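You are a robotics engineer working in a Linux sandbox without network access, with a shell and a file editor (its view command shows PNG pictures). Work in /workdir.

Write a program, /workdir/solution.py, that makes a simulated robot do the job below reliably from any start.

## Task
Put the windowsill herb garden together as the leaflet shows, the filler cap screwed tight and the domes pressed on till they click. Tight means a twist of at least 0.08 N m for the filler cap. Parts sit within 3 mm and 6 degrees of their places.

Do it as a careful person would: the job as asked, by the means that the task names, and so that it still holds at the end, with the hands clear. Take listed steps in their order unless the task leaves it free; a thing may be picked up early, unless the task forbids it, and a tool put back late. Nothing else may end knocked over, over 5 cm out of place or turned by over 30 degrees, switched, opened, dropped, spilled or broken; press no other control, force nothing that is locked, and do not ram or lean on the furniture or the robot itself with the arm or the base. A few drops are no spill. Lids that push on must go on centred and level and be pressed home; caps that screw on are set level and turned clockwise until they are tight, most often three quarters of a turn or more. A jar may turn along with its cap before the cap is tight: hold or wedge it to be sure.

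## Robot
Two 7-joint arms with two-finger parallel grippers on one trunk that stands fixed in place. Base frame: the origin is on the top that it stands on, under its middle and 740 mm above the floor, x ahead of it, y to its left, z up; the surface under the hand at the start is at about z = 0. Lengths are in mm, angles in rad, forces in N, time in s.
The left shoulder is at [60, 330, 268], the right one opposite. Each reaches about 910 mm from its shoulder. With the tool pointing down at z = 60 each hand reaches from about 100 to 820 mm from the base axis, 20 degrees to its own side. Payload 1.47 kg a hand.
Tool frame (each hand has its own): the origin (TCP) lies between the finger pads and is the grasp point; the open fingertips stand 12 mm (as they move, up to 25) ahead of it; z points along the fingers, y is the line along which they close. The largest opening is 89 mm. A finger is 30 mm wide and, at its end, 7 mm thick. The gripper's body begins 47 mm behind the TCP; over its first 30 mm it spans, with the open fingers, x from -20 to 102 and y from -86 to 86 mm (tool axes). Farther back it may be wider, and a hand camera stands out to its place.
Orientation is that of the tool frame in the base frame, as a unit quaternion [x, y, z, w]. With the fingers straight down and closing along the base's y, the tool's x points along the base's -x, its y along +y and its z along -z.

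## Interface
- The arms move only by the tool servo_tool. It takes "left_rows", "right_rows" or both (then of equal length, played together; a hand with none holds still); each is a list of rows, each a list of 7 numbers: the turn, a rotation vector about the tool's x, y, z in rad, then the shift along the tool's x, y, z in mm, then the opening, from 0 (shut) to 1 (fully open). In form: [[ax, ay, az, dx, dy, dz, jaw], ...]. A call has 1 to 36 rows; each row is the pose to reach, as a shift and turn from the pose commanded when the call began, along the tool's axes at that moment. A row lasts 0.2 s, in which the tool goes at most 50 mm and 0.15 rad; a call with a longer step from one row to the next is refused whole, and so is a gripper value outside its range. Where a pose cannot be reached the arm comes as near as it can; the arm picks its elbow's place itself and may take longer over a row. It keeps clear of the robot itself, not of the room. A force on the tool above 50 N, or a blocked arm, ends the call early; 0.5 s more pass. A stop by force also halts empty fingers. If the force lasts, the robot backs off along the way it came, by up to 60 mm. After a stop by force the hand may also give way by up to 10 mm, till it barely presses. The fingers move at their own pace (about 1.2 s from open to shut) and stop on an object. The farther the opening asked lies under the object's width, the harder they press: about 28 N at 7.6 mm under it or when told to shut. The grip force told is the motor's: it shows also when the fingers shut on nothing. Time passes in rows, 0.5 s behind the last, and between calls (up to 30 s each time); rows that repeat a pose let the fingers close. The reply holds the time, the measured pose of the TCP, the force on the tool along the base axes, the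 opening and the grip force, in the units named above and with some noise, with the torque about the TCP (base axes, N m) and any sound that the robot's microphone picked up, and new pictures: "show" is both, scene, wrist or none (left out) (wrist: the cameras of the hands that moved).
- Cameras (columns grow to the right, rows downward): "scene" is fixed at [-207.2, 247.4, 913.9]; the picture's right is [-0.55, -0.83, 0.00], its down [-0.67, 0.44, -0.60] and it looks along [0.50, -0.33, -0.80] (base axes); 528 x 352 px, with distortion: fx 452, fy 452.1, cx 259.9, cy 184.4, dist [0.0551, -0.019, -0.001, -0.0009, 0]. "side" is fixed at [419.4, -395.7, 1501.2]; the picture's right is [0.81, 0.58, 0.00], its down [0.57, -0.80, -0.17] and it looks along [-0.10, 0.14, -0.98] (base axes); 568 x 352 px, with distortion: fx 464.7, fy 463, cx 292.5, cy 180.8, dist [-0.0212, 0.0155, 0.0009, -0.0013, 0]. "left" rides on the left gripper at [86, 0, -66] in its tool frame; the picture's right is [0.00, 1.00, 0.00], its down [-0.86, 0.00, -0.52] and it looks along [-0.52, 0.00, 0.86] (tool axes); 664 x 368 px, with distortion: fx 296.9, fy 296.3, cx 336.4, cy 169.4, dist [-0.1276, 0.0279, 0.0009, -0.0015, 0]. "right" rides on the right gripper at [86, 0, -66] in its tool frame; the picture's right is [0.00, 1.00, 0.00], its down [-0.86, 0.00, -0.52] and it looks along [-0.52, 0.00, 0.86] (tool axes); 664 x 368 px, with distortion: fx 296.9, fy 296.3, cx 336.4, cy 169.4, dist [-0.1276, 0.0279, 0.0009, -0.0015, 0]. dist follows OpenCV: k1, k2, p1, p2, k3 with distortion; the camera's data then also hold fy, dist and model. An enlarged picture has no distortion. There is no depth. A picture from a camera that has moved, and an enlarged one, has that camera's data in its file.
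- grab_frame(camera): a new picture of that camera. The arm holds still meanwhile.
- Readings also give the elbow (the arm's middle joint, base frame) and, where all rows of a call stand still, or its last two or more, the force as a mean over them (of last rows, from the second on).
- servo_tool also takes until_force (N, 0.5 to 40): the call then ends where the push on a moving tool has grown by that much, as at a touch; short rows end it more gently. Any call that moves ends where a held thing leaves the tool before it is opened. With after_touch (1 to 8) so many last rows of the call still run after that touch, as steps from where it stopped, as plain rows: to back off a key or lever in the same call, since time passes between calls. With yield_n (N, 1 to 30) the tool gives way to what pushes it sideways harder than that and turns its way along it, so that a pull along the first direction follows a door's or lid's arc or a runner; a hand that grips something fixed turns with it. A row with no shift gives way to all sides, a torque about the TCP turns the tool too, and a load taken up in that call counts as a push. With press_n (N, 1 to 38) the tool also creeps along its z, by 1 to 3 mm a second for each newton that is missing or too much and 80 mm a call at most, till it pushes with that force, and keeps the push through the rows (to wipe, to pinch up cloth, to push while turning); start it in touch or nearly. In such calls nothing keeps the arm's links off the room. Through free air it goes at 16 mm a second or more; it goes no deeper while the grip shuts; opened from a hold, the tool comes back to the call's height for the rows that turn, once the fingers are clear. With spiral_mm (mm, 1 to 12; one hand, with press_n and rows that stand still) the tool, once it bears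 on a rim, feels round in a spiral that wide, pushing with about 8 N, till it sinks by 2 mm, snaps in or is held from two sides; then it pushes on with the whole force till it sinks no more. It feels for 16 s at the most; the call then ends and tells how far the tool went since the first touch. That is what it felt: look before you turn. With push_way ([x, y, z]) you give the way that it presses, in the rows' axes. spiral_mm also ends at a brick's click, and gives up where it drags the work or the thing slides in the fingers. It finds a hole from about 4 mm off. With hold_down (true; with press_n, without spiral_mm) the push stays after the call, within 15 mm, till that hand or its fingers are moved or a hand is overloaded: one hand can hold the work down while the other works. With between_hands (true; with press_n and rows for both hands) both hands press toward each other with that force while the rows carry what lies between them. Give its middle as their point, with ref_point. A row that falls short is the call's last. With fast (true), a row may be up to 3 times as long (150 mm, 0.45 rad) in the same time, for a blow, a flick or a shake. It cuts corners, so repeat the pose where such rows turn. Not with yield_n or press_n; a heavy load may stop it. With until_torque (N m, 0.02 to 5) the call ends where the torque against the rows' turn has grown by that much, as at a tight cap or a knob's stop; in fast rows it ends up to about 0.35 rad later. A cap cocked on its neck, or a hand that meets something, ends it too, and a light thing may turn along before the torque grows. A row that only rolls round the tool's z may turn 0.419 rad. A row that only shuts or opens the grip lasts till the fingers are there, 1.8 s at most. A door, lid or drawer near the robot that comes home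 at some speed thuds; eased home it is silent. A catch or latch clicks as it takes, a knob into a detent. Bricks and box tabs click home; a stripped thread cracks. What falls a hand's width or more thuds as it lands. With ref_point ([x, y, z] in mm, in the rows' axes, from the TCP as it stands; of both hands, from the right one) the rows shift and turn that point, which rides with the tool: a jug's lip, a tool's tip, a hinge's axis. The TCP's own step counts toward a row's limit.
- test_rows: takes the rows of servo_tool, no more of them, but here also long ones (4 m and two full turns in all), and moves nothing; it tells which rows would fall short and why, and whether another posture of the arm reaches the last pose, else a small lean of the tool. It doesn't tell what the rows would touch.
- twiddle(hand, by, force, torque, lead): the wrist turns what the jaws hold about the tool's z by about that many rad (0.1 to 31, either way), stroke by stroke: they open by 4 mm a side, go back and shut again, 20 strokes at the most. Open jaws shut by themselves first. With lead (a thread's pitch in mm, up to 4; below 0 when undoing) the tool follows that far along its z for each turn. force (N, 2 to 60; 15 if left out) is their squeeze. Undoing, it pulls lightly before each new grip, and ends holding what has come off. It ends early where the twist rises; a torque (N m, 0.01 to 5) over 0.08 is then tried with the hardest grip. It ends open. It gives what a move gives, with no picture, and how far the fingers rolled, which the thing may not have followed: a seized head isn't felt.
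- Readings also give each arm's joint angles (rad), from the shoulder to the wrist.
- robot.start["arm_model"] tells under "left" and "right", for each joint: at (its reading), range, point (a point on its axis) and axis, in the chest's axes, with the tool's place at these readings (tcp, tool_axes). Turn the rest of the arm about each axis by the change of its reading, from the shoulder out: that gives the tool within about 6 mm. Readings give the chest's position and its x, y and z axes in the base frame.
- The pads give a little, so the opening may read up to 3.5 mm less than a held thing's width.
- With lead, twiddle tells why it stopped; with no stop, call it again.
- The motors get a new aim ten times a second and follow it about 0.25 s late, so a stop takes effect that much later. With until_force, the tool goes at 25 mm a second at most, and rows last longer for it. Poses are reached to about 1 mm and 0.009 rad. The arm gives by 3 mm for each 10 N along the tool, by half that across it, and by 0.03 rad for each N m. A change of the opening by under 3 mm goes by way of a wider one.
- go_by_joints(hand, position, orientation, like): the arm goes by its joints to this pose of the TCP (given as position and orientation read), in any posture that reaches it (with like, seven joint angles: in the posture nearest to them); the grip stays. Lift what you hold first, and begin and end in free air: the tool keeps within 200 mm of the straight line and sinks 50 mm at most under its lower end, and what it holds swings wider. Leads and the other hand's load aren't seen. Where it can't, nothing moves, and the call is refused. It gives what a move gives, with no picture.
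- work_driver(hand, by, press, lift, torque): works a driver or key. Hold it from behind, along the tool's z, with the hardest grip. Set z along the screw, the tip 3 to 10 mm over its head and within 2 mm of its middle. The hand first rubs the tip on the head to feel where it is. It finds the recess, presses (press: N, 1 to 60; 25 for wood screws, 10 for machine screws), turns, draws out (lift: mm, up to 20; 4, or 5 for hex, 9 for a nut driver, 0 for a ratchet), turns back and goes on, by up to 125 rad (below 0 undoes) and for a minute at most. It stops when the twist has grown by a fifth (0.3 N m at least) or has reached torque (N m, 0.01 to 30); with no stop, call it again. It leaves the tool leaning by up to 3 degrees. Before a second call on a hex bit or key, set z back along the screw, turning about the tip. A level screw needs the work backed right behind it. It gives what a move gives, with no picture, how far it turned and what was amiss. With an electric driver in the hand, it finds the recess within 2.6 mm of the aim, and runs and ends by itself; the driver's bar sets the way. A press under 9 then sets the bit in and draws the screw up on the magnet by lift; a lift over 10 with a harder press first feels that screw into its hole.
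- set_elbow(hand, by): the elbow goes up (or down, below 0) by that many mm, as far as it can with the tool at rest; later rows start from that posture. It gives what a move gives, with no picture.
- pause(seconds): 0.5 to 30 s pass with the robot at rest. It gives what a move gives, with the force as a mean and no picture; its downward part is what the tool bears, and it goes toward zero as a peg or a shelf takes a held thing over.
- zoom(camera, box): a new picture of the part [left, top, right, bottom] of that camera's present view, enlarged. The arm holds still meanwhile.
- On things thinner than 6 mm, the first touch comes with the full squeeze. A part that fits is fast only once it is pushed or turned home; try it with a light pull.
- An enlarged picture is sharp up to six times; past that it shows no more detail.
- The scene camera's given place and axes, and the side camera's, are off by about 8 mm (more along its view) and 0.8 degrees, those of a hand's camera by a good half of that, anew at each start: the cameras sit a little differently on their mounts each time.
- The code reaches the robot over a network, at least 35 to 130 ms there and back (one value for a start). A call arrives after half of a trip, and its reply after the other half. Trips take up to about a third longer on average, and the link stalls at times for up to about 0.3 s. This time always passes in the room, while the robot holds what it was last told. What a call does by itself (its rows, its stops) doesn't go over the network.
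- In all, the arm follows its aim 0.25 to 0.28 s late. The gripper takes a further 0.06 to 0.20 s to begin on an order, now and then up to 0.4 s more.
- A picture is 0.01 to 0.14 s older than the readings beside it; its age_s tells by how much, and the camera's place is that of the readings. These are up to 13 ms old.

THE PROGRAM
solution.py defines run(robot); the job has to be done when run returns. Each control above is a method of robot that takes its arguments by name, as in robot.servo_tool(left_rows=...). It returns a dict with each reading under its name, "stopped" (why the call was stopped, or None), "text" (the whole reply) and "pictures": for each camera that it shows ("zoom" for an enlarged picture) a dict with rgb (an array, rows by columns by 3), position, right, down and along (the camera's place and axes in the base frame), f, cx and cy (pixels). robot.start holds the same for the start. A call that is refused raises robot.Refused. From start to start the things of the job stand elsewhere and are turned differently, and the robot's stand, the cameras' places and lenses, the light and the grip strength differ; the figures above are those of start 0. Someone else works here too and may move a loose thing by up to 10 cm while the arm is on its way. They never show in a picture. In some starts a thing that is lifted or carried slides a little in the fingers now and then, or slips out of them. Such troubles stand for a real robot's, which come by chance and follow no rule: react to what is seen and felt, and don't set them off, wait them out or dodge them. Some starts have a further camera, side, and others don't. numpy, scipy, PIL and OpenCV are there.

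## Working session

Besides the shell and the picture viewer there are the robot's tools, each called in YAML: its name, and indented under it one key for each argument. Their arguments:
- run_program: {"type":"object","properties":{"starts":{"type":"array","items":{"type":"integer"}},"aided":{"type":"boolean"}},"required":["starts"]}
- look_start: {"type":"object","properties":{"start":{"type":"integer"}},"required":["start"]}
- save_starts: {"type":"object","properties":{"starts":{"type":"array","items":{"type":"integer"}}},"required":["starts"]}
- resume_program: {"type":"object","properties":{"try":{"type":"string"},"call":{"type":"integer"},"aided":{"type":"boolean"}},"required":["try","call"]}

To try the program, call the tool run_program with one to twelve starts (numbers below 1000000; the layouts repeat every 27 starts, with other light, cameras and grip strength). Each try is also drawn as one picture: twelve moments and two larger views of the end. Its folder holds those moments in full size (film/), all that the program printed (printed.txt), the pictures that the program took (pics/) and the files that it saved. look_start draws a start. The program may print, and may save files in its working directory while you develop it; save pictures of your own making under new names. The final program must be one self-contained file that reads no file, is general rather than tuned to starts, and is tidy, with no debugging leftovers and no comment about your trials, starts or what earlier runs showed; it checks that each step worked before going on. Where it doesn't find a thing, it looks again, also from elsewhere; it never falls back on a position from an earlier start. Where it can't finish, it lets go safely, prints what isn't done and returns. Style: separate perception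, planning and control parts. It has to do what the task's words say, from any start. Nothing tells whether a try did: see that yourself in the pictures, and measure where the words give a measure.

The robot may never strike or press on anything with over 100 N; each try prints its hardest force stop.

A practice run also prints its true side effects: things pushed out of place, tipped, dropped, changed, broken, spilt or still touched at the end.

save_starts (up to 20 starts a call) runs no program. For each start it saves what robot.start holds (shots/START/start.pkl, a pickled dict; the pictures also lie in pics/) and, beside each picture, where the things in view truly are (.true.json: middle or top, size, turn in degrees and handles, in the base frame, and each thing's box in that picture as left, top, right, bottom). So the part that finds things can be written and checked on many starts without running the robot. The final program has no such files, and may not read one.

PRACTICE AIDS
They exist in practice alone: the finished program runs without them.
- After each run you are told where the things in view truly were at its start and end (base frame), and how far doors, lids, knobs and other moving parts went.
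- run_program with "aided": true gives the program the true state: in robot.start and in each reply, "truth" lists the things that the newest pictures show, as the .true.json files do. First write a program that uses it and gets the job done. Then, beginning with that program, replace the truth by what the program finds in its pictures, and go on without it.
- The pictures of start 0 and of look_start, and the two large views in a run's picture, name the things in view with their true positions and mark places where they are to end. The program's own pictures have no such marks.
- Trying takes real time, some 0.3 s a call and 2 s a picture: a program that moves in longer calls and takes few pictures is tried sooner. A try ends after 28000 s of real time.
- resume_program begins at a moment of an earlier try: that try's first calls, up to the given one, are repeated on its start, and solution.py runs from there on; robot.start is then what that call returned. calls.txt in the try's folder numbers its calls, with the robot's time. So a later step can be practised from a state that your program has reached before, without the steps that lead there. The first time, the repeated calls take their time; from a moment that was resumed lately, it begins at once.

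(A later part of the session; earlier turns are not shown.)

```bash
cd /workdir && cat src/e_arm.py src/f_planner.py
```

```text
# ======================================================================================
# Planning: the arm
# ======================================================================================

SHOULDER = {"left": np.array([60.0, 330.0, 268.0]), "right": np.array([60.0, -330.0, 268.0])}
JOINT_SIGN = {"left": np.array([-1, 1, -1, 1, -1, 1, -1]), "right": np.ones(7)}
JOINT_LOW = np.array([-3.054, -2.024, -3.054, -0.052, -3.054, -1.658, -3.054])
JOINT_HIGH = np.array([3.054, 2.059, 3.054, 3.159, 3.054, 3.106, 3.054])
UPPER_ARM = np.array([52.5, 0.0, 293.0])
FOREARM = np.array([-77.5, 0.0, 342.5])
WRIST_TO_TOOL = np.array([-76.0, 0.0, 246.8])

# Balls (x, y, z, radius) that cover the links, each in its link's frame.
UPPER_ARM_BALLS = np.array([[0, 0, 0, 85], [0, 0, 80, 72], [0, 0, 160, 55], [15, 0, 230, 68],
                            [52, 0, 293, 85]], float)
FOREARM_BALLS = np.array([[-60, 0, 65, 68], [-77, 0, 140, 50], [-77, 0, 210, 55], [-77, 0, 280, 65],
                          [-77, 0, 342, 70]], float)
COLUMN_BALLS = np.array([[0, 0, z, 48] for z in range(-250, -70, 30)] + [[0, 0, -50, 60]], float)
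CAMERA_POLE_BALLS = np.array([[0, 0, 20, 52], [0, 0, 55, 52], [0, 0, 95, 55], [-45, 0, 95, 45]]
                             + [[-0.26 * (z - 100), 0, z, 32] for z in range(130, 900, 40)]
                             + [[-200, y, 900, 120] for y in (0, 125, 250)], float)
# The robot keeps a wide berth round each shoulder's housing, wider still with the other arm.
OWN_SHOULDER_BALLS = np.array([[15, 68, 135, 55], [0, 0, 0, 80]], float)
OTHER_SHOULDER_BALLS = np.array([[15, 68, 135, 58], [0, 30, 90, 112]], float)


def link_frames(hand, q):
    """For joint angles (..., 7): the turns of the seven links, the elbow, the wrist and the TCP."""
    q = np.asarray(q) * JOINT_SIGN[hand]
    turns = [rot_z(q[..., 0])]
    for joint in range(1, 7):
        turns.append(turns[-1] @ (rot_y if joint % 2 else rot_z)(q[..., joint]))
    turns[6] = turns[6] @ rot_z(np.pi)
    elbow = SHOULDER[hand] + turns[2] @ UPPER_ARM
    wrist = elbow + turns[3] @ FOREARM
    return turns, elbow, wrist, wrist + turns[5] @ WRIST_TO_TOOL


def forward(hand, q):
    turns, _, _, point = link_frames(hand, q)
    return make_pose(point, turns[6])


def postures(hand, pose, count=81):
    """All postures that reach a pose, sampled over the last joint's angle."""
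    q7 = np.linspace(-3.0, 3.0, count)
    link6 = pose[:3, :3] @ rot_z(-q7 - np.pi)
    span = pose[:3, 3] - link6 @ WRIST_TO_TOOL - SHOULDER[hand]
    a, b = np.linalg.norm(UPPER_ARM), np.linalg.norm(FOREARM)
    found = []
    with np.errstate(invalid="ignore"):
        q4 = (np.arccos(((span ** 2).sum(1) - a * a - b * b) / (2 * a * b))
              + np.arccos(UPPER_ARM @ FOREARM / (a * b)))
        span4 = rot_y(-q4) @ UPPER_ARM + FOREARM
        span6 = np.einsum("nji,nj->ni", link6, span)
        bend = np.arccos(span4[:, 2] / np.hypot(span6[:, 0], span6[:, 2]))
        for side in (1, -1):
            q6 = wrap(side * bend - np.arctan2(span6[:, 0], span6[:, 2]))
            span5 = np.einsum("nij,nj->ni", rot_y(q6), span6)
            q5 = wrap(np.arctan2(span4[:, 1], span4[:, 0]) - np.arctan2(span5[:, 1], span5[:, 0]))
            link3 = link6 @ rot_y(-q6) @ rot_z(-q5) @ rot_y(-q4)
            q1 = np.arctan2(link3[:, 1, 2], link3[:, 0, 2])
            q2 = np.arccos(np.clip(link3[:, 2, 2], -1, 1))
            q3 = np.arctan2(link3[:, 2, 1], -link3[:, 2, 0])
            found.append(np.c_[q1, q2, q3, q4, q5, q6, q7])
            found.append(np.c_[wrap(q1 + np.pi), -q2, wrap(q3 + np.pi), q4, q5, q6, q7])
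        q = np.vstack(found) * JOINT_SIGN[hand]
        return q[joint_room(q) > 0]


def joint_room(q):
    return np.minimum(q - JOINT_LOW, JOINT_HIGH - q).min(-1)


def track(hand, q, goal):
    """The postures on a straight way to a pose with the least joint motion; None if out of reach."""
    start = forward(hand, q)
    whole = twist_of(inverse(start) @ goal)
    steps = int(max(np.linalg.norm(whole[3:]) / 25, np.linalg.norm(whole[:3]) / 0.2)) + 1
    way = [np.array(q, float)]
    for step in range(1, steps + 1):
        aim, q = start @ twist_pose(whole * step / steps), way[-1].copy()
        for _ in range(6):
            turns, elbow, wrist, point = link_frames(hand, q)
            error = np.r_[Rotation.from_matrix(aim[:3, :3] @ turns[6].T).as_rotvec(),
                          (aim[:3, 3] - point) / 300]
            if np.abs(error).max() < 5e-4:
                break
            axes = np.array([turn[:, 2 - joint % 2] for joint, turn in enumerate(turns)])
            pivots = np.array([SHOULDER[hand]] * 3 + [elbow, wrist, wrist, point])
            jacobian = np.c_[axes, np.cross(axes, point - pivots) / 300].T * JOINT_SIGN[hand]
            pinned = np.minimum(q - JOINT_LOW, JOINT_HIGH - q) < 0.021
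            jacobian[:, pinned] *= 0.1
            move = jacobian.T @ np.linalg.solve(jacobian @ jacobian.T + 1e-5 * np.eye(6), error)
            q = np.clip(q + np.where(pinned, 0.1, 1) * move, JOINT_LOW + 0.02, JOINT_HIGH - 0.02)
        else:
            return None
        if np.abs(q - way[-1]).max() > 0.6:
            return None
        way.append(q)
    return np.array(way)


def fingertip(gap):
    """How far the fingertips stand ahead of the TCP at this opening."""
    return float(np.sqrt(55.0 ** 2 - (gap / 2 - 9.0) ** 2) - 30.0)


def hand_balls(gap):
    """Balls that cover the gripper, its camera and the wrist, in the tool frame."""
    tip, balls = fingertip(gap), []
    for side in (-1, 1):
        balls += [[x, side * (gap / 2 + 3.5), tip - 4.5, 4.5] for x in (-10, 0, 10)]
        balls += [[x, side * (gap / 2 + 6), tip - back, 7] for x in (-9, 9) for back in (17, 30)]
        balls += [[0, side * (gap / 2 + 14), tip - 47, 17], [0, side * (gap / 2 + 23), tip - 70, 20],
                  [0, side * 30, -105, 39], [0, side * 20, -135, 40]]
    balls += [[86, 0, -70, 24], [62, 0, -100, 13], [0, 0, -175, 43], [0, 0, -220, 48], [0, 0, -260, 52]]
    return np.array(balls, float)


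def placed_balls(balls, turn, point):
    """Balls (n, 4) carried by turns (m, 3, 3) and points (m, 3): an array (m, n, 4)."""
    centres = np.einsum("mij,nj->mni", turn, balls[:, :3]) + np.reshape(point, (-1, 1, 3))
    return np.concatenate([centres, np.broadcast_to(balls[:, 3:], centres.shape[:2] + (1,))], -1)


def arm_balls(hand, q, on_tool):
    """The balls of the upper arm, the forearm and the tool for postures (m, 7)."""
    turns, elbow, _, point = link_frames(hand, q)
    return (placed_balls(UPPER_ARM_BALLS, turns[2], SHOULDER[hand]),
            placed_balls(FOREARM_BALLS, turns[3], elbow), placed_balls(on_tool, turns[6], point))


def shoulder_balls(hand, q, balls):
    mirror = [1, -1 if hand == "left" else 1, 1, 1]
    return placed_balls(balls * mirror, rot_z(q[:, 0] * JOINT_SIGN[hand][0]), SHOULDER[hand])


def column_balls(hand):
    return COLUMN_BALLS + np.r_[SHOULDER[hand], 0]


def ball_gap(a, b):
    """The least gap between two sets of balls, (m, n, 4) and (m or 1, k, 4), for each m."""
    between = np.linalg.norm(a[:, :, None, :3] - b[:, None, :, :3], axis=-1)
    return (between - a[:, :, None, 3] - b[:, None, :, 3]).min((1, 2))


# ======================================================================================
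# Planning: the room, the ways through it and the choice of hand and grip
# ======================================================================================

TRAVEL_GAP = 22.0
LOOSE_HEIGHT = 60.0     # ways keep above this even where nothing was seen, since loose parts may be moved
HOVER = 110.0
RELEASE = 11.0
LEANS = ((0.0,), (-0.2, 0.2, -0.4, 0.4), (0.6, 0.8))
SHUT_HAND, OPEN_HAND = 0.0, 89.0


def carried_balls(kind, in_tool):
    """Balls that stand for a part which has this pose in the tool's frame."""
    balls = []
    for solid in kind.solids:
        radius = solid.half_x if solid.round else min(solid.half_x, solid.half_y, 9.0)
        radius = min(radius, max((solid.high - solid.low) / 2, 0.6 * radius))
        spans = ((solid.x, solid.half_x), (solid.y, solid.half_y),
                 ((solid.low + solid.high) / 2, (solid.high - solid.low) / 2))
        axes = [middle + np.linspace(-1, 1, int(half / 14) + 2) * (half - radius) if half > radius + 2
                else [middle] for middle, half in spans]
        centres = apply(in_tool, np.stack(np.meshgrid(*axes), -1).reshape(-1, 3))
        balls.append(np.c_[centres, np.full(len(centres), radius)])
    return np.vstack(balls)


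class Room:
    """What the arms have to keep clear of: the kit, all else on the table, the wall and themselves."""

    def __init__(self):
        self.things = []
        self.joints = {}
        self.refused = {hand: [] for hand in HANDS}
        self.set_heights(np.full(MAP_SHAPE, 200.0))

    def furnish(self, things, heights):
        self.things = sorted(things, key=lambda thing: thing.kind is not TANK)
        self.things[0].step = STEPS[0]
        self.set_heights(heights)

    @property
    def wall(self):
        """The arms reach no farther ahead than the kit demands."""
        return max([510.0] + [thing.pose[0, 3] for thing in self.things]) + 90

    def set_heights(self, heights):
        """Takes a map of how high anything that isn't part of the kit may stand."""
        self.heights = heights
        floors = np.r_[0, MAP_LEVELS[:-1]]
        self._beside = np.stack([ndimage.distance_transform_edt(heights <= floor) * CELL
                                 if (heights > floor).any() else np.full(MAP_SHAPE, 1e3) for floor in floors], -1)

    def at_rest(self):
        """The same room with both arms out of the way."""
        room = copy.copy(self)
        room.joints = {hand: rest_posture(hand) for hand in HANDS}
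        return room

    def of_kind(self, kind):
        return [thing for thing in self.things if thing.kind is kind]

    def garden(self):
        return [thing for thing in self.things if thing.step]

    def part_of(self, step):
        return next(thing for thing in self.things if thing.step is step)

    def seat_of(self, step):
        return self.part_of(step.base).pose @ step.seat

    def bearers(self, thing, pose):
        """What a part rests on or in at this pose. Fingers that hold it there come close to these by design."""
        balls = placed_balls(carried_balls(thing.kind, np.eye(4)), pose[None, :3, :3], pose[:3, 3])[0]
        return [other for other in self.garden() if (other.distance(balls[:, :3]) - balls[:, 3]).min() < 4]

    def gap_to_strangers(self, balls):
        cell = np.rint((balls[..., :2] - MAP_CORNER) / CELL).astype(int)
        beside = self._beside[np.clip(cell[..., 0], 0, MAP_SHAPE[0] - 1), np.clip(cell[..., 1], 0, MAP_SHAPE[1] - 1)]
        gap = np.hypot(beside, np.maximum(balls[..., 2:3] - MAP_LEVELS, 0)).min(-1)
        return (np.minimum(gap, self.wall - balls[..., 0]) - balls[..., 3]).min(-1)

    def gap_to_things(self, balls, but=()):
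        gap = np.full(len(balls), 1e3)
        low = (balls[..., 2] - balls[..., 3]).min()
        for thing in self.things:
            if thing not in but and thing.pose[2, 3] + thing.kind.height > low - 50:
                gap = np.minimum(gap, (thing.distance(balls[..., :3]) - balls[..., 3]).min(-1))
        return gap

    def robot_balls(self, hand):
        """The parts of the robot that stand still while this hand moves, without its own column."""
        other = other_hand(hand)
        q = self.joints[other][None]
        arm = (*arm_balls(other, q, hand_balls(OPEN_HAND)), shoulder_balls(other, q, OTHER_SHOULDER_BALLS))
        return np.vstack([CAMERA_POLE_BALLS, column_balls(other)] + [balls[0] for balls in arm])[None]

    def tool_gap(self, hand, tool, but=()):
        """The gap around tool balls (m, n, 4), whatever the arm's posture."""
        robot = np.concatenate([self.robot_balls(hand), column_balls(hand)[None]], 1)
        return np.minimum.reduce([self.gap_to_things(tool, but), self.gap_to_strangers(tool), ball_gap(tool, robot)])

    def link_gap(self, hand, q, on_tool):
        """The gap around the upper arm and the forearm for postures (m, 7)."""
        upper, fore, tool = arm_balls(hand, q, on_tool)
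        links = np.concatenate([upper[:, 2:], fore], 1)
        outer = tool[:, on_tool[:, 2] > -150]
        return np.minimum.reduce([
            self.gap_to_things(links), self.gap_to_strangers(links), ball_gap(links, self.robot_balls(hand)),
            (links[..., 2] - links[..., 3]).min(-1), ball_gap(fore[:, 1:], column_balls(hand)[None]) + 15,
            ball_gap(tool, upper) + 25, ball_gap(outer, fore[:, :4]) + 25,
            ball_gap(tool, shoulder_balls(hand, q, OWN_SHOULDER_BALLS))])

    def near_refused(self, hand, q, within):
        """Which of the postures (m, 7) lie near one that the robot wouldn't go to."""
        return (np.abs(q[:, None] - np.reshape(self.refused[hand], (-1, 7))).max(-1) < within).any(-1)

    def gap(self, hand, q, on_tool, but=(), floor=0.0):
        tool = arm_balls(hand, q, on_tool)[2]
        return np.minimum.reduce([self.tool_gap(hand, tool, but), self.link_gap(hand, q, on_tool),
                                  (tool[..., 2] - tool[..., 3]).min(-1) - floor])


def joint_line(a, b, step=0.035):
    return np.linspace(a, b, int(np.abs(b - a).max() / step) + 2)


def route(room, hand, goal, on_tool, but=(), seed=0):
    """Postures that lead to the goal by straight joint moves, the goal last; None if none are found."""
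    start = room.joints[hand]
    ends = np.array([start, goal])
    end_gaps = room.gap(hand, ends, on_tool, but, LOOSE_HEIGHT)

    def free_part(a, b):
        line = joint_line(a, b)
        from_ends = np.abs(line[:, None] - ends).max(-1)
        needed = np.minimum(TRAVEL_GAP, (end_gaps - 3 + 20 * from_ends / (1 + seed)).min(-1))
        refused = room.near_refused(hand, line, 0.25) & (from_ends.min(-1) > 0.3)
        blocked = np.flatnonzero((room.gap(hand, line, on_tool, but, LOOSE_HEIGHT) < needed) | refused)
        return line if len(blocked) == 0 else line[:blocked[0]]

    def is_free(a, b):
        return len(free_part(a, b)) == len(joint_line(a, b))

    def lifted(q, height):
        way = track(hand, q, raised(forward(hand, q), height))
        return q if way is None else way[-1]

    if is_free(start, goal):
        return [goal]
    for height in (60, 130, 200):
        middle = [lifted((start + goal) / 2, height)]
        for way in (middle, [lifted(start, height), lifted(goal, height)]):
            if all(is_free(a, b) for a, b in zip([start] + way, way + [goal])):
                return way + [goal]
    way = _grow_trees(start, goal, free_part, np.random.default_rng(seed))
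    if way is None:
        return None
    short = [0]
    while short[-1] < len(way) - 1:
        short.append(next(i for i in range(len(way) - 1, short[-1], -1)
                          if i == short[-1] + 1 or is_free(way[short[-1]], way[i])))
    return [way[i] for i in short[1:]]


def short_legs(hand, start, way):
    """Splits a way into legs on which the tool stays near its straight line, as the robot demands."""
    legs = []
    for a, b in zip([start] + way, way):
        points = link_frames(hand, np.linspace(a, b, 15))[3]
        stray = np.linalg.norm(points - np.linspace(points[0], points[-1], 15), axis=1).max()
        if stray > 120 or points[:, 2].min() < min(points[0, 2], points[-1, 2]) - 30:
            legs += short_legs(hand, a, [(a + b) / 2, b])
        else:
            legs.append(b)
    return legs


def _grow_trees(start, goal, free_part, random):
    """Grows trees of free joint moves from both ends until they meet."""
    trees = [[[start]], [[goal]]]

    def extend(tree, aim):
        branch = min(tree, key=lambda way: np.linalg.norm(way[-1] - aim))
        line = free_part(branch[-1], aim)
        reached = len(line) > 0 and np.allclose(line[-1], aim)
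        if reached or len(line) > 6:
            tree.append(branch + [aim if reached else line[-4]])
        return reached

    for attempt in range(400):
        aim = start + (goal - start) * random.random() + random.normal(0, 0.3 + attempt / 300, 7)
        one, other = trees[attempt % 2], trees[1 - attempt % 2]
        extend(one, np.clip(aim, JOINT_LOW + 0.1, JOINT_HIGH - 0.1))
        if extend(other, one[-1][-1]):
            return trees[0][-1] + trees[1][-1][-2::-1]
    return None


@dataclass(eq=False)
class Stance:
    """A way for a hand to come straight down to a pose."""
    hand: str
    pose: np.ndarray
    joints: np.ndarray
    cost: float
    on_tool: np.ndarray
    but: list
    hover: np.ndarray = None    # the posture in which the way down begins
    clear: bool = None


def stances(room, hand, poses, on_tool, but=(), least_gap=1.0):
    """The better postures for each of these tool poses that leave room, the best first."""
    tools = placed_balls(on_tool, np.array(poses)[:, :3, :3], np.array(poses)[:, :3, 3])
    found = []
    for pose, gap in zip(poses, room.tool_gap(hand, tools, but)):
        q = postures(hand, pose) if gap >= least_gap else np.empty((0, 7))
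        q = q[joint_room(q) > 0.08]
        if len(q) == 0:
            continue
        link_gap = room.link_gap(hand, q, on_tool)
        elbow = link_frames(hand, q)[1]
        cost = (12 / (gap + 2) + 20 / np.maximum(link_gap, 1) + 0.15 / joint_room(q) - elbow[:, 2] / 300
                + 0.3 * np.abs(q[:, [2, 4]]).sum(1) + 0.05 / np.maximum(np.abs(np.sin(q[:, 5])), 0.02)
                + 0.2 / np.maximum(q[:, 3] - 0.4, 0.02))
        cost[link_gap < 8] = np.inf
        for _ in range(4):
            best = int(np.argmin(cost))
            if np.isfinite(cost[best]):
                found.append(Stance(hand, pose, q[best], float(cost[best]), on_tool, but))
                cost[np.abs(q - q[best]).max(1) < 1.2] = np.inf
    return sorted(found, key=lambda stance: stance.cost)


def can_come_down(room, stance):
    """Finds the stance's hover posture; False if the way between the two isn't clear."""
    if stance.clear is None:
        hand, way = stance.hand, track(stance.hand, stance.joints, raised(stance.pose, HOVER))
        stance.clear = (way is not None and joint_room(way).min() > 0.04
                        and room.tool_gap(hand, arm_balls(hand, way, stance.on_tool)[2], stance.but).min() > 0.5
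                        and room.link_gap(hand, way, stance.on_tool).min() > 6
                        and not room.near_refused(hand, way[-1:], 0.4)[0])
        stance.hover = way[-1] if stance.clear else None
    return stance.clear


def like_turns(kind):
    """The turns about its upright axis that leave a part alike."""
    count = kind.turns or 24
    return [flat_pose(0, 0, 0, 2 * np.pi * i / count) for i in range(count)]


def nearest_like(kind, goal, in_tool, tool):
    """The tool pose nearest to `tool` that gives a held part this pose, or one that is alike."""
    between = inverse(goal) @ tool @ in_tool
    yaw = np.arctan2(between[1, 0] - between[0, 1], between[0, 0] + between[1, 1])
    if kind.turns:
        yaw = np.round(yaw * kind.turns / (2 * np.pi)) * 2 * np.pi / kind.turns
    return goal @ flat_pose(0, 0, 0, yaw) @ inverse(in_tool)


def grip_poses(kind, leans):
    """Tool poses in the part's frame. A leaning finger ends with its lower corner as low as an upright one."""
    tip = fingertip(kind.grip.width)
    return [make_pose(kind.grip.point) @ flat_pose(0, 0, 0, heading) @ tool_pose(
        (-(tip - 6) * np.sin(lean), 0, tip * (np.cos(lean) - 1) + 13 * abs(np.sin(lean))), 0, lean)
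        for heading in kind.grip.headings for lean in leans]


@dataclass(eq=False)
class Carry:
    """One hand takes a part and brings it to a goal: its seat, or a free spot on the table."""
    thing: Thing
    pick: Stance
    put: Stance
    goal: np.ndarray
    cost: float


def change_cost(a, b):
    """For going from postures a to b with a load, which swings far where the wrist has to flip."""
    return 0.4 * np.abs(a - b).max(-1) + 3.0 * (a[..., 5] * b[..., 5] < 0)


def put_stances(room, hand, thing, grip, goal, but=()):
    return stances(room, hand, [goal @ turn @ grip for turn in like_turns(thing.kind)],
                   hand_balls(thing.kind.grip.width + RELEASE), [thing, *room.bearers(thing, goal), *but])


def plan_carry(room, thing, goal, leans=(0.0,), but=()):
    """The best way to bring a part to a goal; None if there is none."""
    kind, at_rest, options = thing.kind, room.at_rest(), []
    for hand in HANDS:
        for grip in grip_poses(kind, leans):
            picks = stances(at_rest, hand, [thing.pose @ turn @ grip for turn in like_turns(kind)],
                            hand_balls(kind.grip.opening), [thing, *room.bearers(thing, thing.pose), *but])
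            puts = picks and put_stances(at_rest, hand, thing, grip, goal, but)
            for pick in picks if puts else ():
                costs = (change_cost(pick.joints, np.array([put.joints for put in puts])) + pick.cost
                         + 0.15 * np.abs(pick.joints - room.joints[hand]).max())
                options += [Carry(thing, pick, put, goal, cost + put.cost) for put, cost in zip(puts, costs)]
    options.sort(key=lambda carry: carry.cost)
    return next((carry for carry in options
                 if can_come_down(at_rest, carry.pick) and can_come_down(at_rest, carry.put)), None)


def plan_put(room, hand, thing, in_tool, goal):
    """The best stance for a hand that already holds the part; None if there is none."""
    at_rest = room.at_rest()
    options = put_stances(at_rest, hand, thing, inverse(in_tool), goal)
    options.sort(key=lambda stance: stance.cost + change_cost(room.joints[hand], stance.joints))
    return next((stance for stance in options if can_come_down(at_rest, stance)), None)


def free_spots(room, thing):
    """Poses on the table with room all round for this part, those between the arms first."""
    yaw = yaw_of(thing.pose)
    spots = np.array([flat_pose(x, y, 0, yaw) for x in range(200, 480, 35) for y in range(-525, 526, 35)])
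    balls = placed_balls(carried_balls(thing.kind, np.eye(4)), spots[:, :3, :3], spots[:, :3, 3])
    gap = np.minimum(room.gap_to_things(balls, [thing]), room.gap_to_strangers(balls))
    cost = np.linalg.norm(spots[:, :2, 3] - [320, thing.pose[1, 3] / 3], axis=1) - 5 * np.minimum(gap, 70)
    return [spots[i] for i in np.argsort(cost) if gap[i] > 25]


def plan_relay(room, thing, goal):
    """Brings a part that no upright hand can both take and seat to a spot from which one can."""
    for spot in free_spots(room, thing)[:24:2]:
        if plan_carry(room, Thing(thing.kind, spot), goal, but=[thing]):
            for leans in LEANS:
                carry = plan_carry(room, thing, spot, leans)
                if carry:
                    return carry
    return None


def plan_step(room, step):
    """The carry for a step of the leaflet, and whether it ends in the seat."""
    goal = room.seat_of(step)
    loose = [thing for thing in room.of_kind(step.kind) if not (thing.step or thing.lost)]
    for leans in LEANS[:1 if step.kind is CAP else 2]:
        carries = [carry for carry in (plan_carry(room, thing, goal, leans) for thing in loose) if carry]
        if carries:
            return min(carries, key=lambda carry: carry.cost), True
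        for thing in loose if leans is LEANS[0] and step.kind is not GAUGE else ():
            carry = plan_relay(room, thing, goal)
            if carry:
                return carry, False
    raise Setback(f"no {step.kind.name} can be brought to its seat")


def free_roll(room, hand, on_tool, but, most=1.6):
    """How far the tool can roll back and on from where it stands."""
    q, limits = room.joints[hand], []
    for way in (-1, 1):
        rolls = np.arange(0, most, 0.1)
        line = q + np.outer(rolls, way * JOINT_SIGN[hand] * np.eye(7)[6])
        free = (room.gap(hand, line, on_tool, but) > 3) & (np.abs(line[:, 6]) < JOINT_HIGH[6] - 0.1)
        limits.append(way * rolls[max(np.argmin(np.r_[free, False]) - 1, 0)])
    return limits


def rest_posture(hand):
    """Turned to its own outer side, out of the other arm's way."""
    side = 1 if hand == "left" else -1
    q = postures(hand, tool_pose(SHOULDER[hand] + [40, side * 420, 110], side * 1.48))
    return q[np.argmin(np.abs(q[:, [2, 4, 6]]).sum(1))]


def view_pose(camera_at, heading):
    """The tool pose that puts the camera at this place, looking straight down."""
    turn = tool_pose((0, 0, 0), heading, CAMERA_TILT)[:3, :3]
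    return make_pose(np.asarray(camera_at) - turn @ CAMERA_IN_TOOL[:3, 3], turn)


def survey_poses(hand, again=False):
    """Views from above that fan out over this arm's side of the table; others for a second round."""
    side = 1 if hand == "left" else -1
    fan = (((-85, 250), (-50, 330), (-15, 440), (20, 300), (62, 350)) if again else
           ((-68, 315), (-35, 430), (0, 350), (35, 420), (62, 540), (92, 315)))
    return [view_pose(np.r_[SHOULDER[hand][:2], 0] + rot_z(side * np.radians(angle)) @ [reach, 0, 470],
                      side * np.radians(angle)) for angle, reach in fan]


def poses_above(point, height):
    """Views straight down on a point, the camera turned any way."""
    return [view_pose([point[0], point[1], height], heading) for heading in np.arange(0, 6.2, np.pi / 8)]
```

```bash
cd /workdir && cat src/g_control.py src/h_job.py
```

```text
# ======================================================================================
# Control: one hand
# ======================================================================================

MOST_ROWS = 36


class Hand:
    """Moves one arm and keeps its latest readings."""

    def __init__(self, robot, name, room, camera):
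        self.robot, self.name, self.room, self.camera = robot, name, room, camera
        self.opening = OPEN_HAND
        self.load = None    # the part in the fingers
        self.in_tool = None     # its pose in the tool's frame
        self.perch = None   # while the hand is down among the things: the height that it came from
        self.sounds = []
        self.read(robot.start)

    def read(self, reply):
        name = self.name
        self.pose = make_pose(reply[name + "_position"], Rotation.from_quat(reply[name + "_orientation"]).as_matrix())
        self.gap, self.stopped = reply[name + "_finger_gap"], reply.get("stopped")
        self.room.joints[name] = np.array(reply[name + "_joint angles"])
        if reply.get("heard"):
            self.sounds.append(str(reply["heard"]))
        if self.load:
            self.load.pose = self.pose @ self.in_tool
            self.check_hold()
        return reply

    def check_hold(self):
        thing = self.load
        if abs(self.gap - thing.kind.grip.width) > 6 or "left the tool" in (self.stopped or ""):
            self.load, thing.lost = None, True
            thing.pose = flat_pose(*thing.pose[:2, 3], 0, yaw_of(thing.pose))
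            raise Setback(f"the {thing.kind.name} isn't in the fingers")

    def call(self, control, **arguments):
        try:
            return self.read(getattr(self.robot, control)(**arguments))
        except self.robot.Refused as refusal:
            raise Setback(f"the {self.name} arm refuses: {refusal}") from refusal

    @property
    def joints(self):
        return self.room.joints[self.name]

    def balls(self):
        if self.load is None:
            return hand_balls(self.opening)
        return np.vstack([hand_balls(self.load.kind.grip.width), carried_balls(self.load.kind, self.in_tool)])

    def look(self):
        data = self.robot.grab_frame(camera=self.name)["pictures"][self.name]
        return Picture(self.camera, data, self.pose[:3, 3], self.gap)

    # Straight moves

    def play(self, twists, **options):
        rows = [[*map(float, twist), self.opening / OPEN_HAND] for twist in twists]
        self.call("servo_tool", **{self.name + "_rows": rows}, show="none", **options)

    def move(self, goal, step=40.0, **options):
        """Goes straight to a pose. The rows count from the measured pose, so a repeat corrects the rest."""
        twist = twist_of(inverse(self.pose) @ goal)
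        count = int(max(np.linalg.norm(twist[3:]) / step, np.linalg.norm(twist[:3]) / 0.14)) + 1
        count = min(count, MOST_ROWS - 1)
        self.play([twist * min(row / count, 1) for row in range(1, count + 2)], **options)

    def error(self, goal):
        """How far the hand is from a pose, in mm at 100 mm from the TCP."""
        twist = twist_of(inverse(self.pose) @ goal)
        return max(np.linalg.norm(twist[3:]), 100 * np.linalg.norm(twist[:3]))

    def settle(self, goal, within=0.5, **options):
        for _ in range(4):
            if self.error(goal) > within:
                self.move(goal, **options)
                if self.stopped:
                    break

    def press(self, force, rows, **options):
        self.play([np.zeros(6)] * rows, press_n=force, push_way=(-self.pose[2, :3]).tolist(), **options)

    def come_down(self, goal):
        self.perch = self.perch or self.pose[2, 3]
        self.move(goal)

    def rise(self):
        """Goes straight up to where it came down from, slowly at first."""
        if self.perch:
            top = raised(self.pose, max(self.perch - self.pose[2, 3], 0))
            self.move(raised(self.pose, min(top[2, 3] - self.pose[2, 3], 35)), step=12)
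            self.move(top)
            self.perch = None

    # The grip

    def set_opening(self, opening):
        if abs(opening - self.opening) > 0.5:
            self.opening = opening
            self.play([np.zeros(6)])

    def grasp(self, thing):
        self.set_opening(SHUT_HAND)
        self.load, self.in_tool = thing, inverse(self.pose) @ thing.pose
        self.in_tool[1, 3] -= apply(self.in_tool, thing.kind.grip.point)[1]    # the fingers centre it
        self.check_hold()

    def let_go(self):
        grip = self.load.kind.grip
        opening = grip.opening if self.load.kind is DECK else grip.width + RELEASE
        self.load = None
        self.set_opening(opening)

    # Ways by the joints

    def _by_joints(self, posture):
        pose = forward(self.name, posture)
        try:
            self.read(self.robot.go_by_joints(
                hand=self.name, position=pose[:3, 3].tolist(), like=posture.tolist(),
                orientation=Rotation.from_matrix(pose[:3, :3]).as_quat().tolist()))
        except self.robot.Refused:
            return False
        if self.stopped:
            raise Setback(f"the {self.name} arm was stopped on its way")
        return True

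    def _leg(self, posture):
        """Goes by the joints as far as the robot will, and a short rest of the way in a straight line."""
        line = joint_line(self.joints, posture, 0.15)
        reached = len(line) - 1
        while reached > 0 and not self._by_joints(line[reached]):
            reached -= 1
        if reached == len(line) - 1:
            return True
        goal = forward(self.name, posture)
        way = track(self.name, self.joints, goal)
        if (way is not None and np.abs(way[-1] - posture).max() < 0.4
                and self.room.gap(self.name, way, self.balls(), [self.load]).min() > 5):
            self.move(goal)
            if self.error(goal) < 8:
                return True
        self.room.refused[self.name].append(line[reached + 1])
        return False

    def travel(self, goal):
        """Goes to a posture by a free way. Where the robot doesn't take a way, it goes back and tries another."""
        for seed in range(3):
            way, trail = route(self.room, self.name, goal, self.balls(), [self.load], seed), []
            for posture in short_legs(self.name, self.joints, way or []):
                trail.append(self.joints)
                if not self._leg(posture):
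                    all(self._leg(back) for back in reversed(trail))
                    break
            else:
                if way:
                    return True
        self.room.refused[self.name].append(goal)
        return False


# ======================================================================================
# Control: the job
# ======================================================================================

ATTEMPTS = 6
CAP_PITCH, CAP_TORQUE = 3.0, 0.15


class Assembly:
    """Works through the leaflet's steps and checks each of them."""

    def __init__(self, robot):
        self.room = Room()
        self.eyes = Eyes(self.room)
        self.hands = {name: Hand(robot, name, self.room, self.eyes.cameras[name]) for name in HANDS}
        self.taken_from = None

    # Getting about and looking

    def park(self, hand):
        rest = rest_posture(hand.name)
        if np.abs(hand.joints - rest).max() > 0.3 and not hand.travel(rest):
            raise Setback(f"the {hand.name} arm can't get out of the way")

    def go(self, hand, posture):
        self.park(self.hands[other_hand(hand.name)])
        return hand.travel(posture)

    def look_from(self, poses, hands=HANDS):
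        """A picture from the handiest of these poses, in a list that is empty if none can be reached."""
        options = [stance for name in hands for stance in stances(
            self.room.at_rest(), name, poses, self.hands[name].balls(), least_gap=15)]
        options.sort(key=lambda stance: stance.cost + 0.5 * np.abs(stance.joints - self.room.joints[stance.hand]).max())
        for stance in options[:3]:
            if self.go(self.hands[stance.hand], stance.joints):
                return [self.hands[stance.hand].look()]
        return []

    def fan_of_pictures(self, again=False):
        pictures = []
        for name, hand in self.hands.items():
            hand.set_opening(OPEN_HAND)
            for pose in survey_poses(name, again):
                pictures += self.look_from([pose], [name])
        return pictures

    def survey(self):
        for hand in self.hands.values():
            hand.move(make_pose(np.clip(hand.pose[:3, 3], [-1e3, -1e3, 340], [430, 1e3, 1e3]), hand.pose[:3, :3]))
        pictures = self.fan_of_pictures()
        if self.eyes.take_stock(pictures):
            missing = self.eyes.take_stock(pictures + self.fan_of_pictures(again=True))
            if missing:
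                raise Setback("not found: " + ", ".join(kind.name for kind in missing))

    def search_for(self, thing):
        """Looks for a lost thing from above where it was, then from round about, then all over the table."""
        pictures, place = [], thing.pose[:2, 3]
        for offsets in ([(-40, 60), (-40, -60)], [(-130, 0), (0, 170), (0, -170)], None):
            for offset in offsets or ():
                pictures += self.look_from(poses_above(np.minimum(place + offset, [460, 1e3]), 440))
            self.eyes.find_again(thing, pictures if offsets else self.fan_of_pictures())
            if not thing.lost:
                return

    # Taking a part

    def pick(self, hand, thing, stance):
        kind = thing.kind
        grip = inverse(thing.pose) @ stance.pose
        hand.set_opening(kind.grip.opening)
        if not self.go(hand, stance.hover):
            raise Setback(f"the {hand.name} arm finds no way to the {kind.name}")
        above = kind.height - grip[2, 3] + fingertip(kind.grip.opening) + 12
        self.eyes.locate(thing, hand.look(), 8)
        hand.come_down(raised(thing.pose @ grip, above))
        self.eyes.locate(thing, hand.look(), 3)
        goal = thing.pose @ grip
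        hand.settle(raised(goal, above - 6), within=0.8)
        hand.move(goal, step=5, until_force=5)
        if hand.stopped:
            thing.lost = True
            raise Setback(f"the fingers met something on their way to the {kind.name}")
        hand.settle(goal, until_force=5)
        self.taken_from = thing.pose
        hand.grasp(thing)
        hand.rise()
        self.measure_hold(hand)

    def measure_hold(self, hand):
        picture = hand.look()
        self.eyes.held(hand.load, picture)
        hand.in_tool = inverse(picture.tool) @ hand.load.pose
        return picture

    def bring(self, hand, goal):
        """Carries the part in the fingers to above its goal; False if no way leads there."""
        for _ in range(3):
            stance = plan_put(self.room, hand.name, hand.load, hand.in_tool, goal)
            if stance is None or hand.travel(stance.hover):
                return stance is not None
        return False

    # Putting it down or in

    def lower(self, hand, depth, seat_in):
        """Lowers the part till it touches, aiming twice on the way; gives the tool pose that was the aim."""
        def aim():
            seat = seat_in(self.measure_hold(hand))
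            return nearest_like(hand.load.kind, seat, hand.in_tool, hand.pose)

        hand.come_down(raised(aim(), depth + 18))
        goal = aim()
        hand.settle(raised(goal, depth + 4), within=0.4)
        if hand.error(raised(goal, depth + 4)) > 3:
            raise Setback(f"the {hand.name} arm doesn't reach the place for the {hand.load.kind.name}")
        hand.move(raised(goal, -3), step=2, until_force=3)
        return goal

    def set_down(self, hand, spot):
        thing = hand.load
        self.lower(hand, HOLDER.height - HOLDER_FLOOR if spot[2, 3] > 0 else 0, lambda picture: spot)
        hand.let_go()
        thing.pose = flat_pose(*thing.pose[:2, 3], spot[2, 3], yaw_of(thing.pose))
        hand.rise()

    def put_away(self, hand):
        """Frees the hand. What came out of the holder can't stand well anywhere else."""
        spots = [self.taken_from] if hand.load.kind in (GAUGE, POST) else free_spots(self.room, hand.load)[:12]
        for spot in spots:
            if self.bring(hand, spot):
                return self.set_down(hand, spot)
        raise Setback(f"there is no place for the {hand.load.kind.name}")

    def insert(self, hand, step):
        """Tries once to bring the part home in its seat."""
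        kind = step.kind
        hand.sounds.clear()
        goal = self.lower(hand, step.depth, lambda picture: self.eyes.seat(step, picture))

        def is_home():
            return hand.pose[2, 3] - goal[2, 3] < (8 if kind is CAP else np.clip(step.depth / 2, 3, 7))

        if not is_home():
            hand.press(8, 4, spiral_mm=3)
        if kind is DOME:
            hand.press(10, 8)
            return is_home() and any("snap" in sound or "click" in sound for sound in hand.sounds)
        return is_home()

    def put_in(self, hand, step):
        thing = hand.load
        for attempt in range(3):
            if self.insert(hand, step):
                break
            hand.rise()
        else:
            raise Setback(f"the {step.kind.name} doesn't go in")
        if step.kind is CAP:
            self.screw_tight(hand, self.room.seat_of(step))
        else:
            hand.let_go()
        hand.rise()
        self.confirm(hand, thing, step)

    def screw_tight(self, hand, seat):
        """Turns the cap in strokes that keep the hand clear of all round it, the fingertips above the deck."""
        cap, hand.load = hand.load, None
        back, on = free_roll(self.room, hand.name, hand_balls(CAP.grip.width + 20),
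                             [cap, *self.room.bearers(cap, seat)])
        back, turned, stroke = max(back, on - 1.9), 0.0, on
        start = make_pose((*hand.pose[:2, 3], seat[2, 3] + CAP.grip.point[2] + 3), hand.pose[:3, :3])
        while turned < 16 and on - back > 0.3:
            if stroke > 0.15:
                turned += hand.call("twiddle", hand=hand.name, by=float(stroke), force=20, torque=CAP_TORQUE,
                                    lead=CAP_PITCH)["fingers rolled"]
                hand.opening = hand.gap
                if "rose" in (hand.stopped or ""):
                    return
            hand.set_opening(CAP.grip.opening)
            hand.settle(start @ twist_pose([0, 0, back, 0, 0, 0]))
            stroke = on - back
        raise Setback("the filler cap doesn't get tight")

    def confirm(self, hand, thing, step):
        """Checks that the part shows in its seat, if need be from a second side."""
        thing.pose, thing.step = self.room.seat_of(step), step
        pictures = [hand.look()]
        self.eyes.locate_garden(pictures[0])
        if not self.eyes.is_seated(thing, pictures):
            place = self.room.seat_of(step)[:2, 3]
            pictures = self.look_from(poses_above(place + 70 * unit(place - pictures[0].eye[:2]), 380), [hand.name])
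            if not self.eyes.is_seated(thing, pictures):
                thing.step = None
                raise Setback(f"the {step.kind.name} doesn't sit right")

    # The steps

    def recover(self):
        """Gets the hands up and empty, and finds what is lost."""
        for hand in self.hands.values():
            hand.rise()
            if hand.load:
                self.put_away(hand)
        for thing in self.room.things:
            if thing.lost:
                self.search_for(thing)

    def advance(self, step):
        """Carries a part for this step to its seat and says so, or else to a spot on the way there."""
        carry, final = plan_step(self.room, step)
        hand = self.hands[carry.pick.hand]
        self.pick(hand, carry.thing, carry.pick)
        if not self.bring(hand, carry.goal):
            raise Setback(f"the {hand.name} arm finds no way with the {step.kind.name}")
        if final:
            self.put_in(hand, step)
        else:
            self.set_down(hand, carry.goal)
        return final

    def do(self, step):
        for _ in range(ATTEMPTS):
            try:
                self.recover()
                if self.advance(step):
                    return
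            except Setback as setback:
                print(f"Setback: {setback}.")
        raise Setback(f"the {step.kind.name} couldn't be put in")

    def withdraw(self):
        """Leaves the hands empty and clear of the work, as far as that can be done."""
        for hand in self.hands.values():
            for action in (Hand.rise, lambda hand: hand.load and self.put_away(hand), self.park):
                try:
                    action(hand)
                except Setback as setback:
                    print(f"Setback: {setback}.")

    def run(self):
        try:
            self.survey()
            for step in STEPS[1:]:
                self.do(step)
        except Setback as setback:
            print(f"Giving up: {setback}.")
        self.withdraw()
        done = [thing.step for thing in self.room.garden()]
        undone = [step.kind.name for step in STEPS[1:] if step not in done]
        print("Not done: " + ", ".join(undone) + "." if undone else "The herb garden is put together.")


def run(robot):
    Assembly(robot).run()
```

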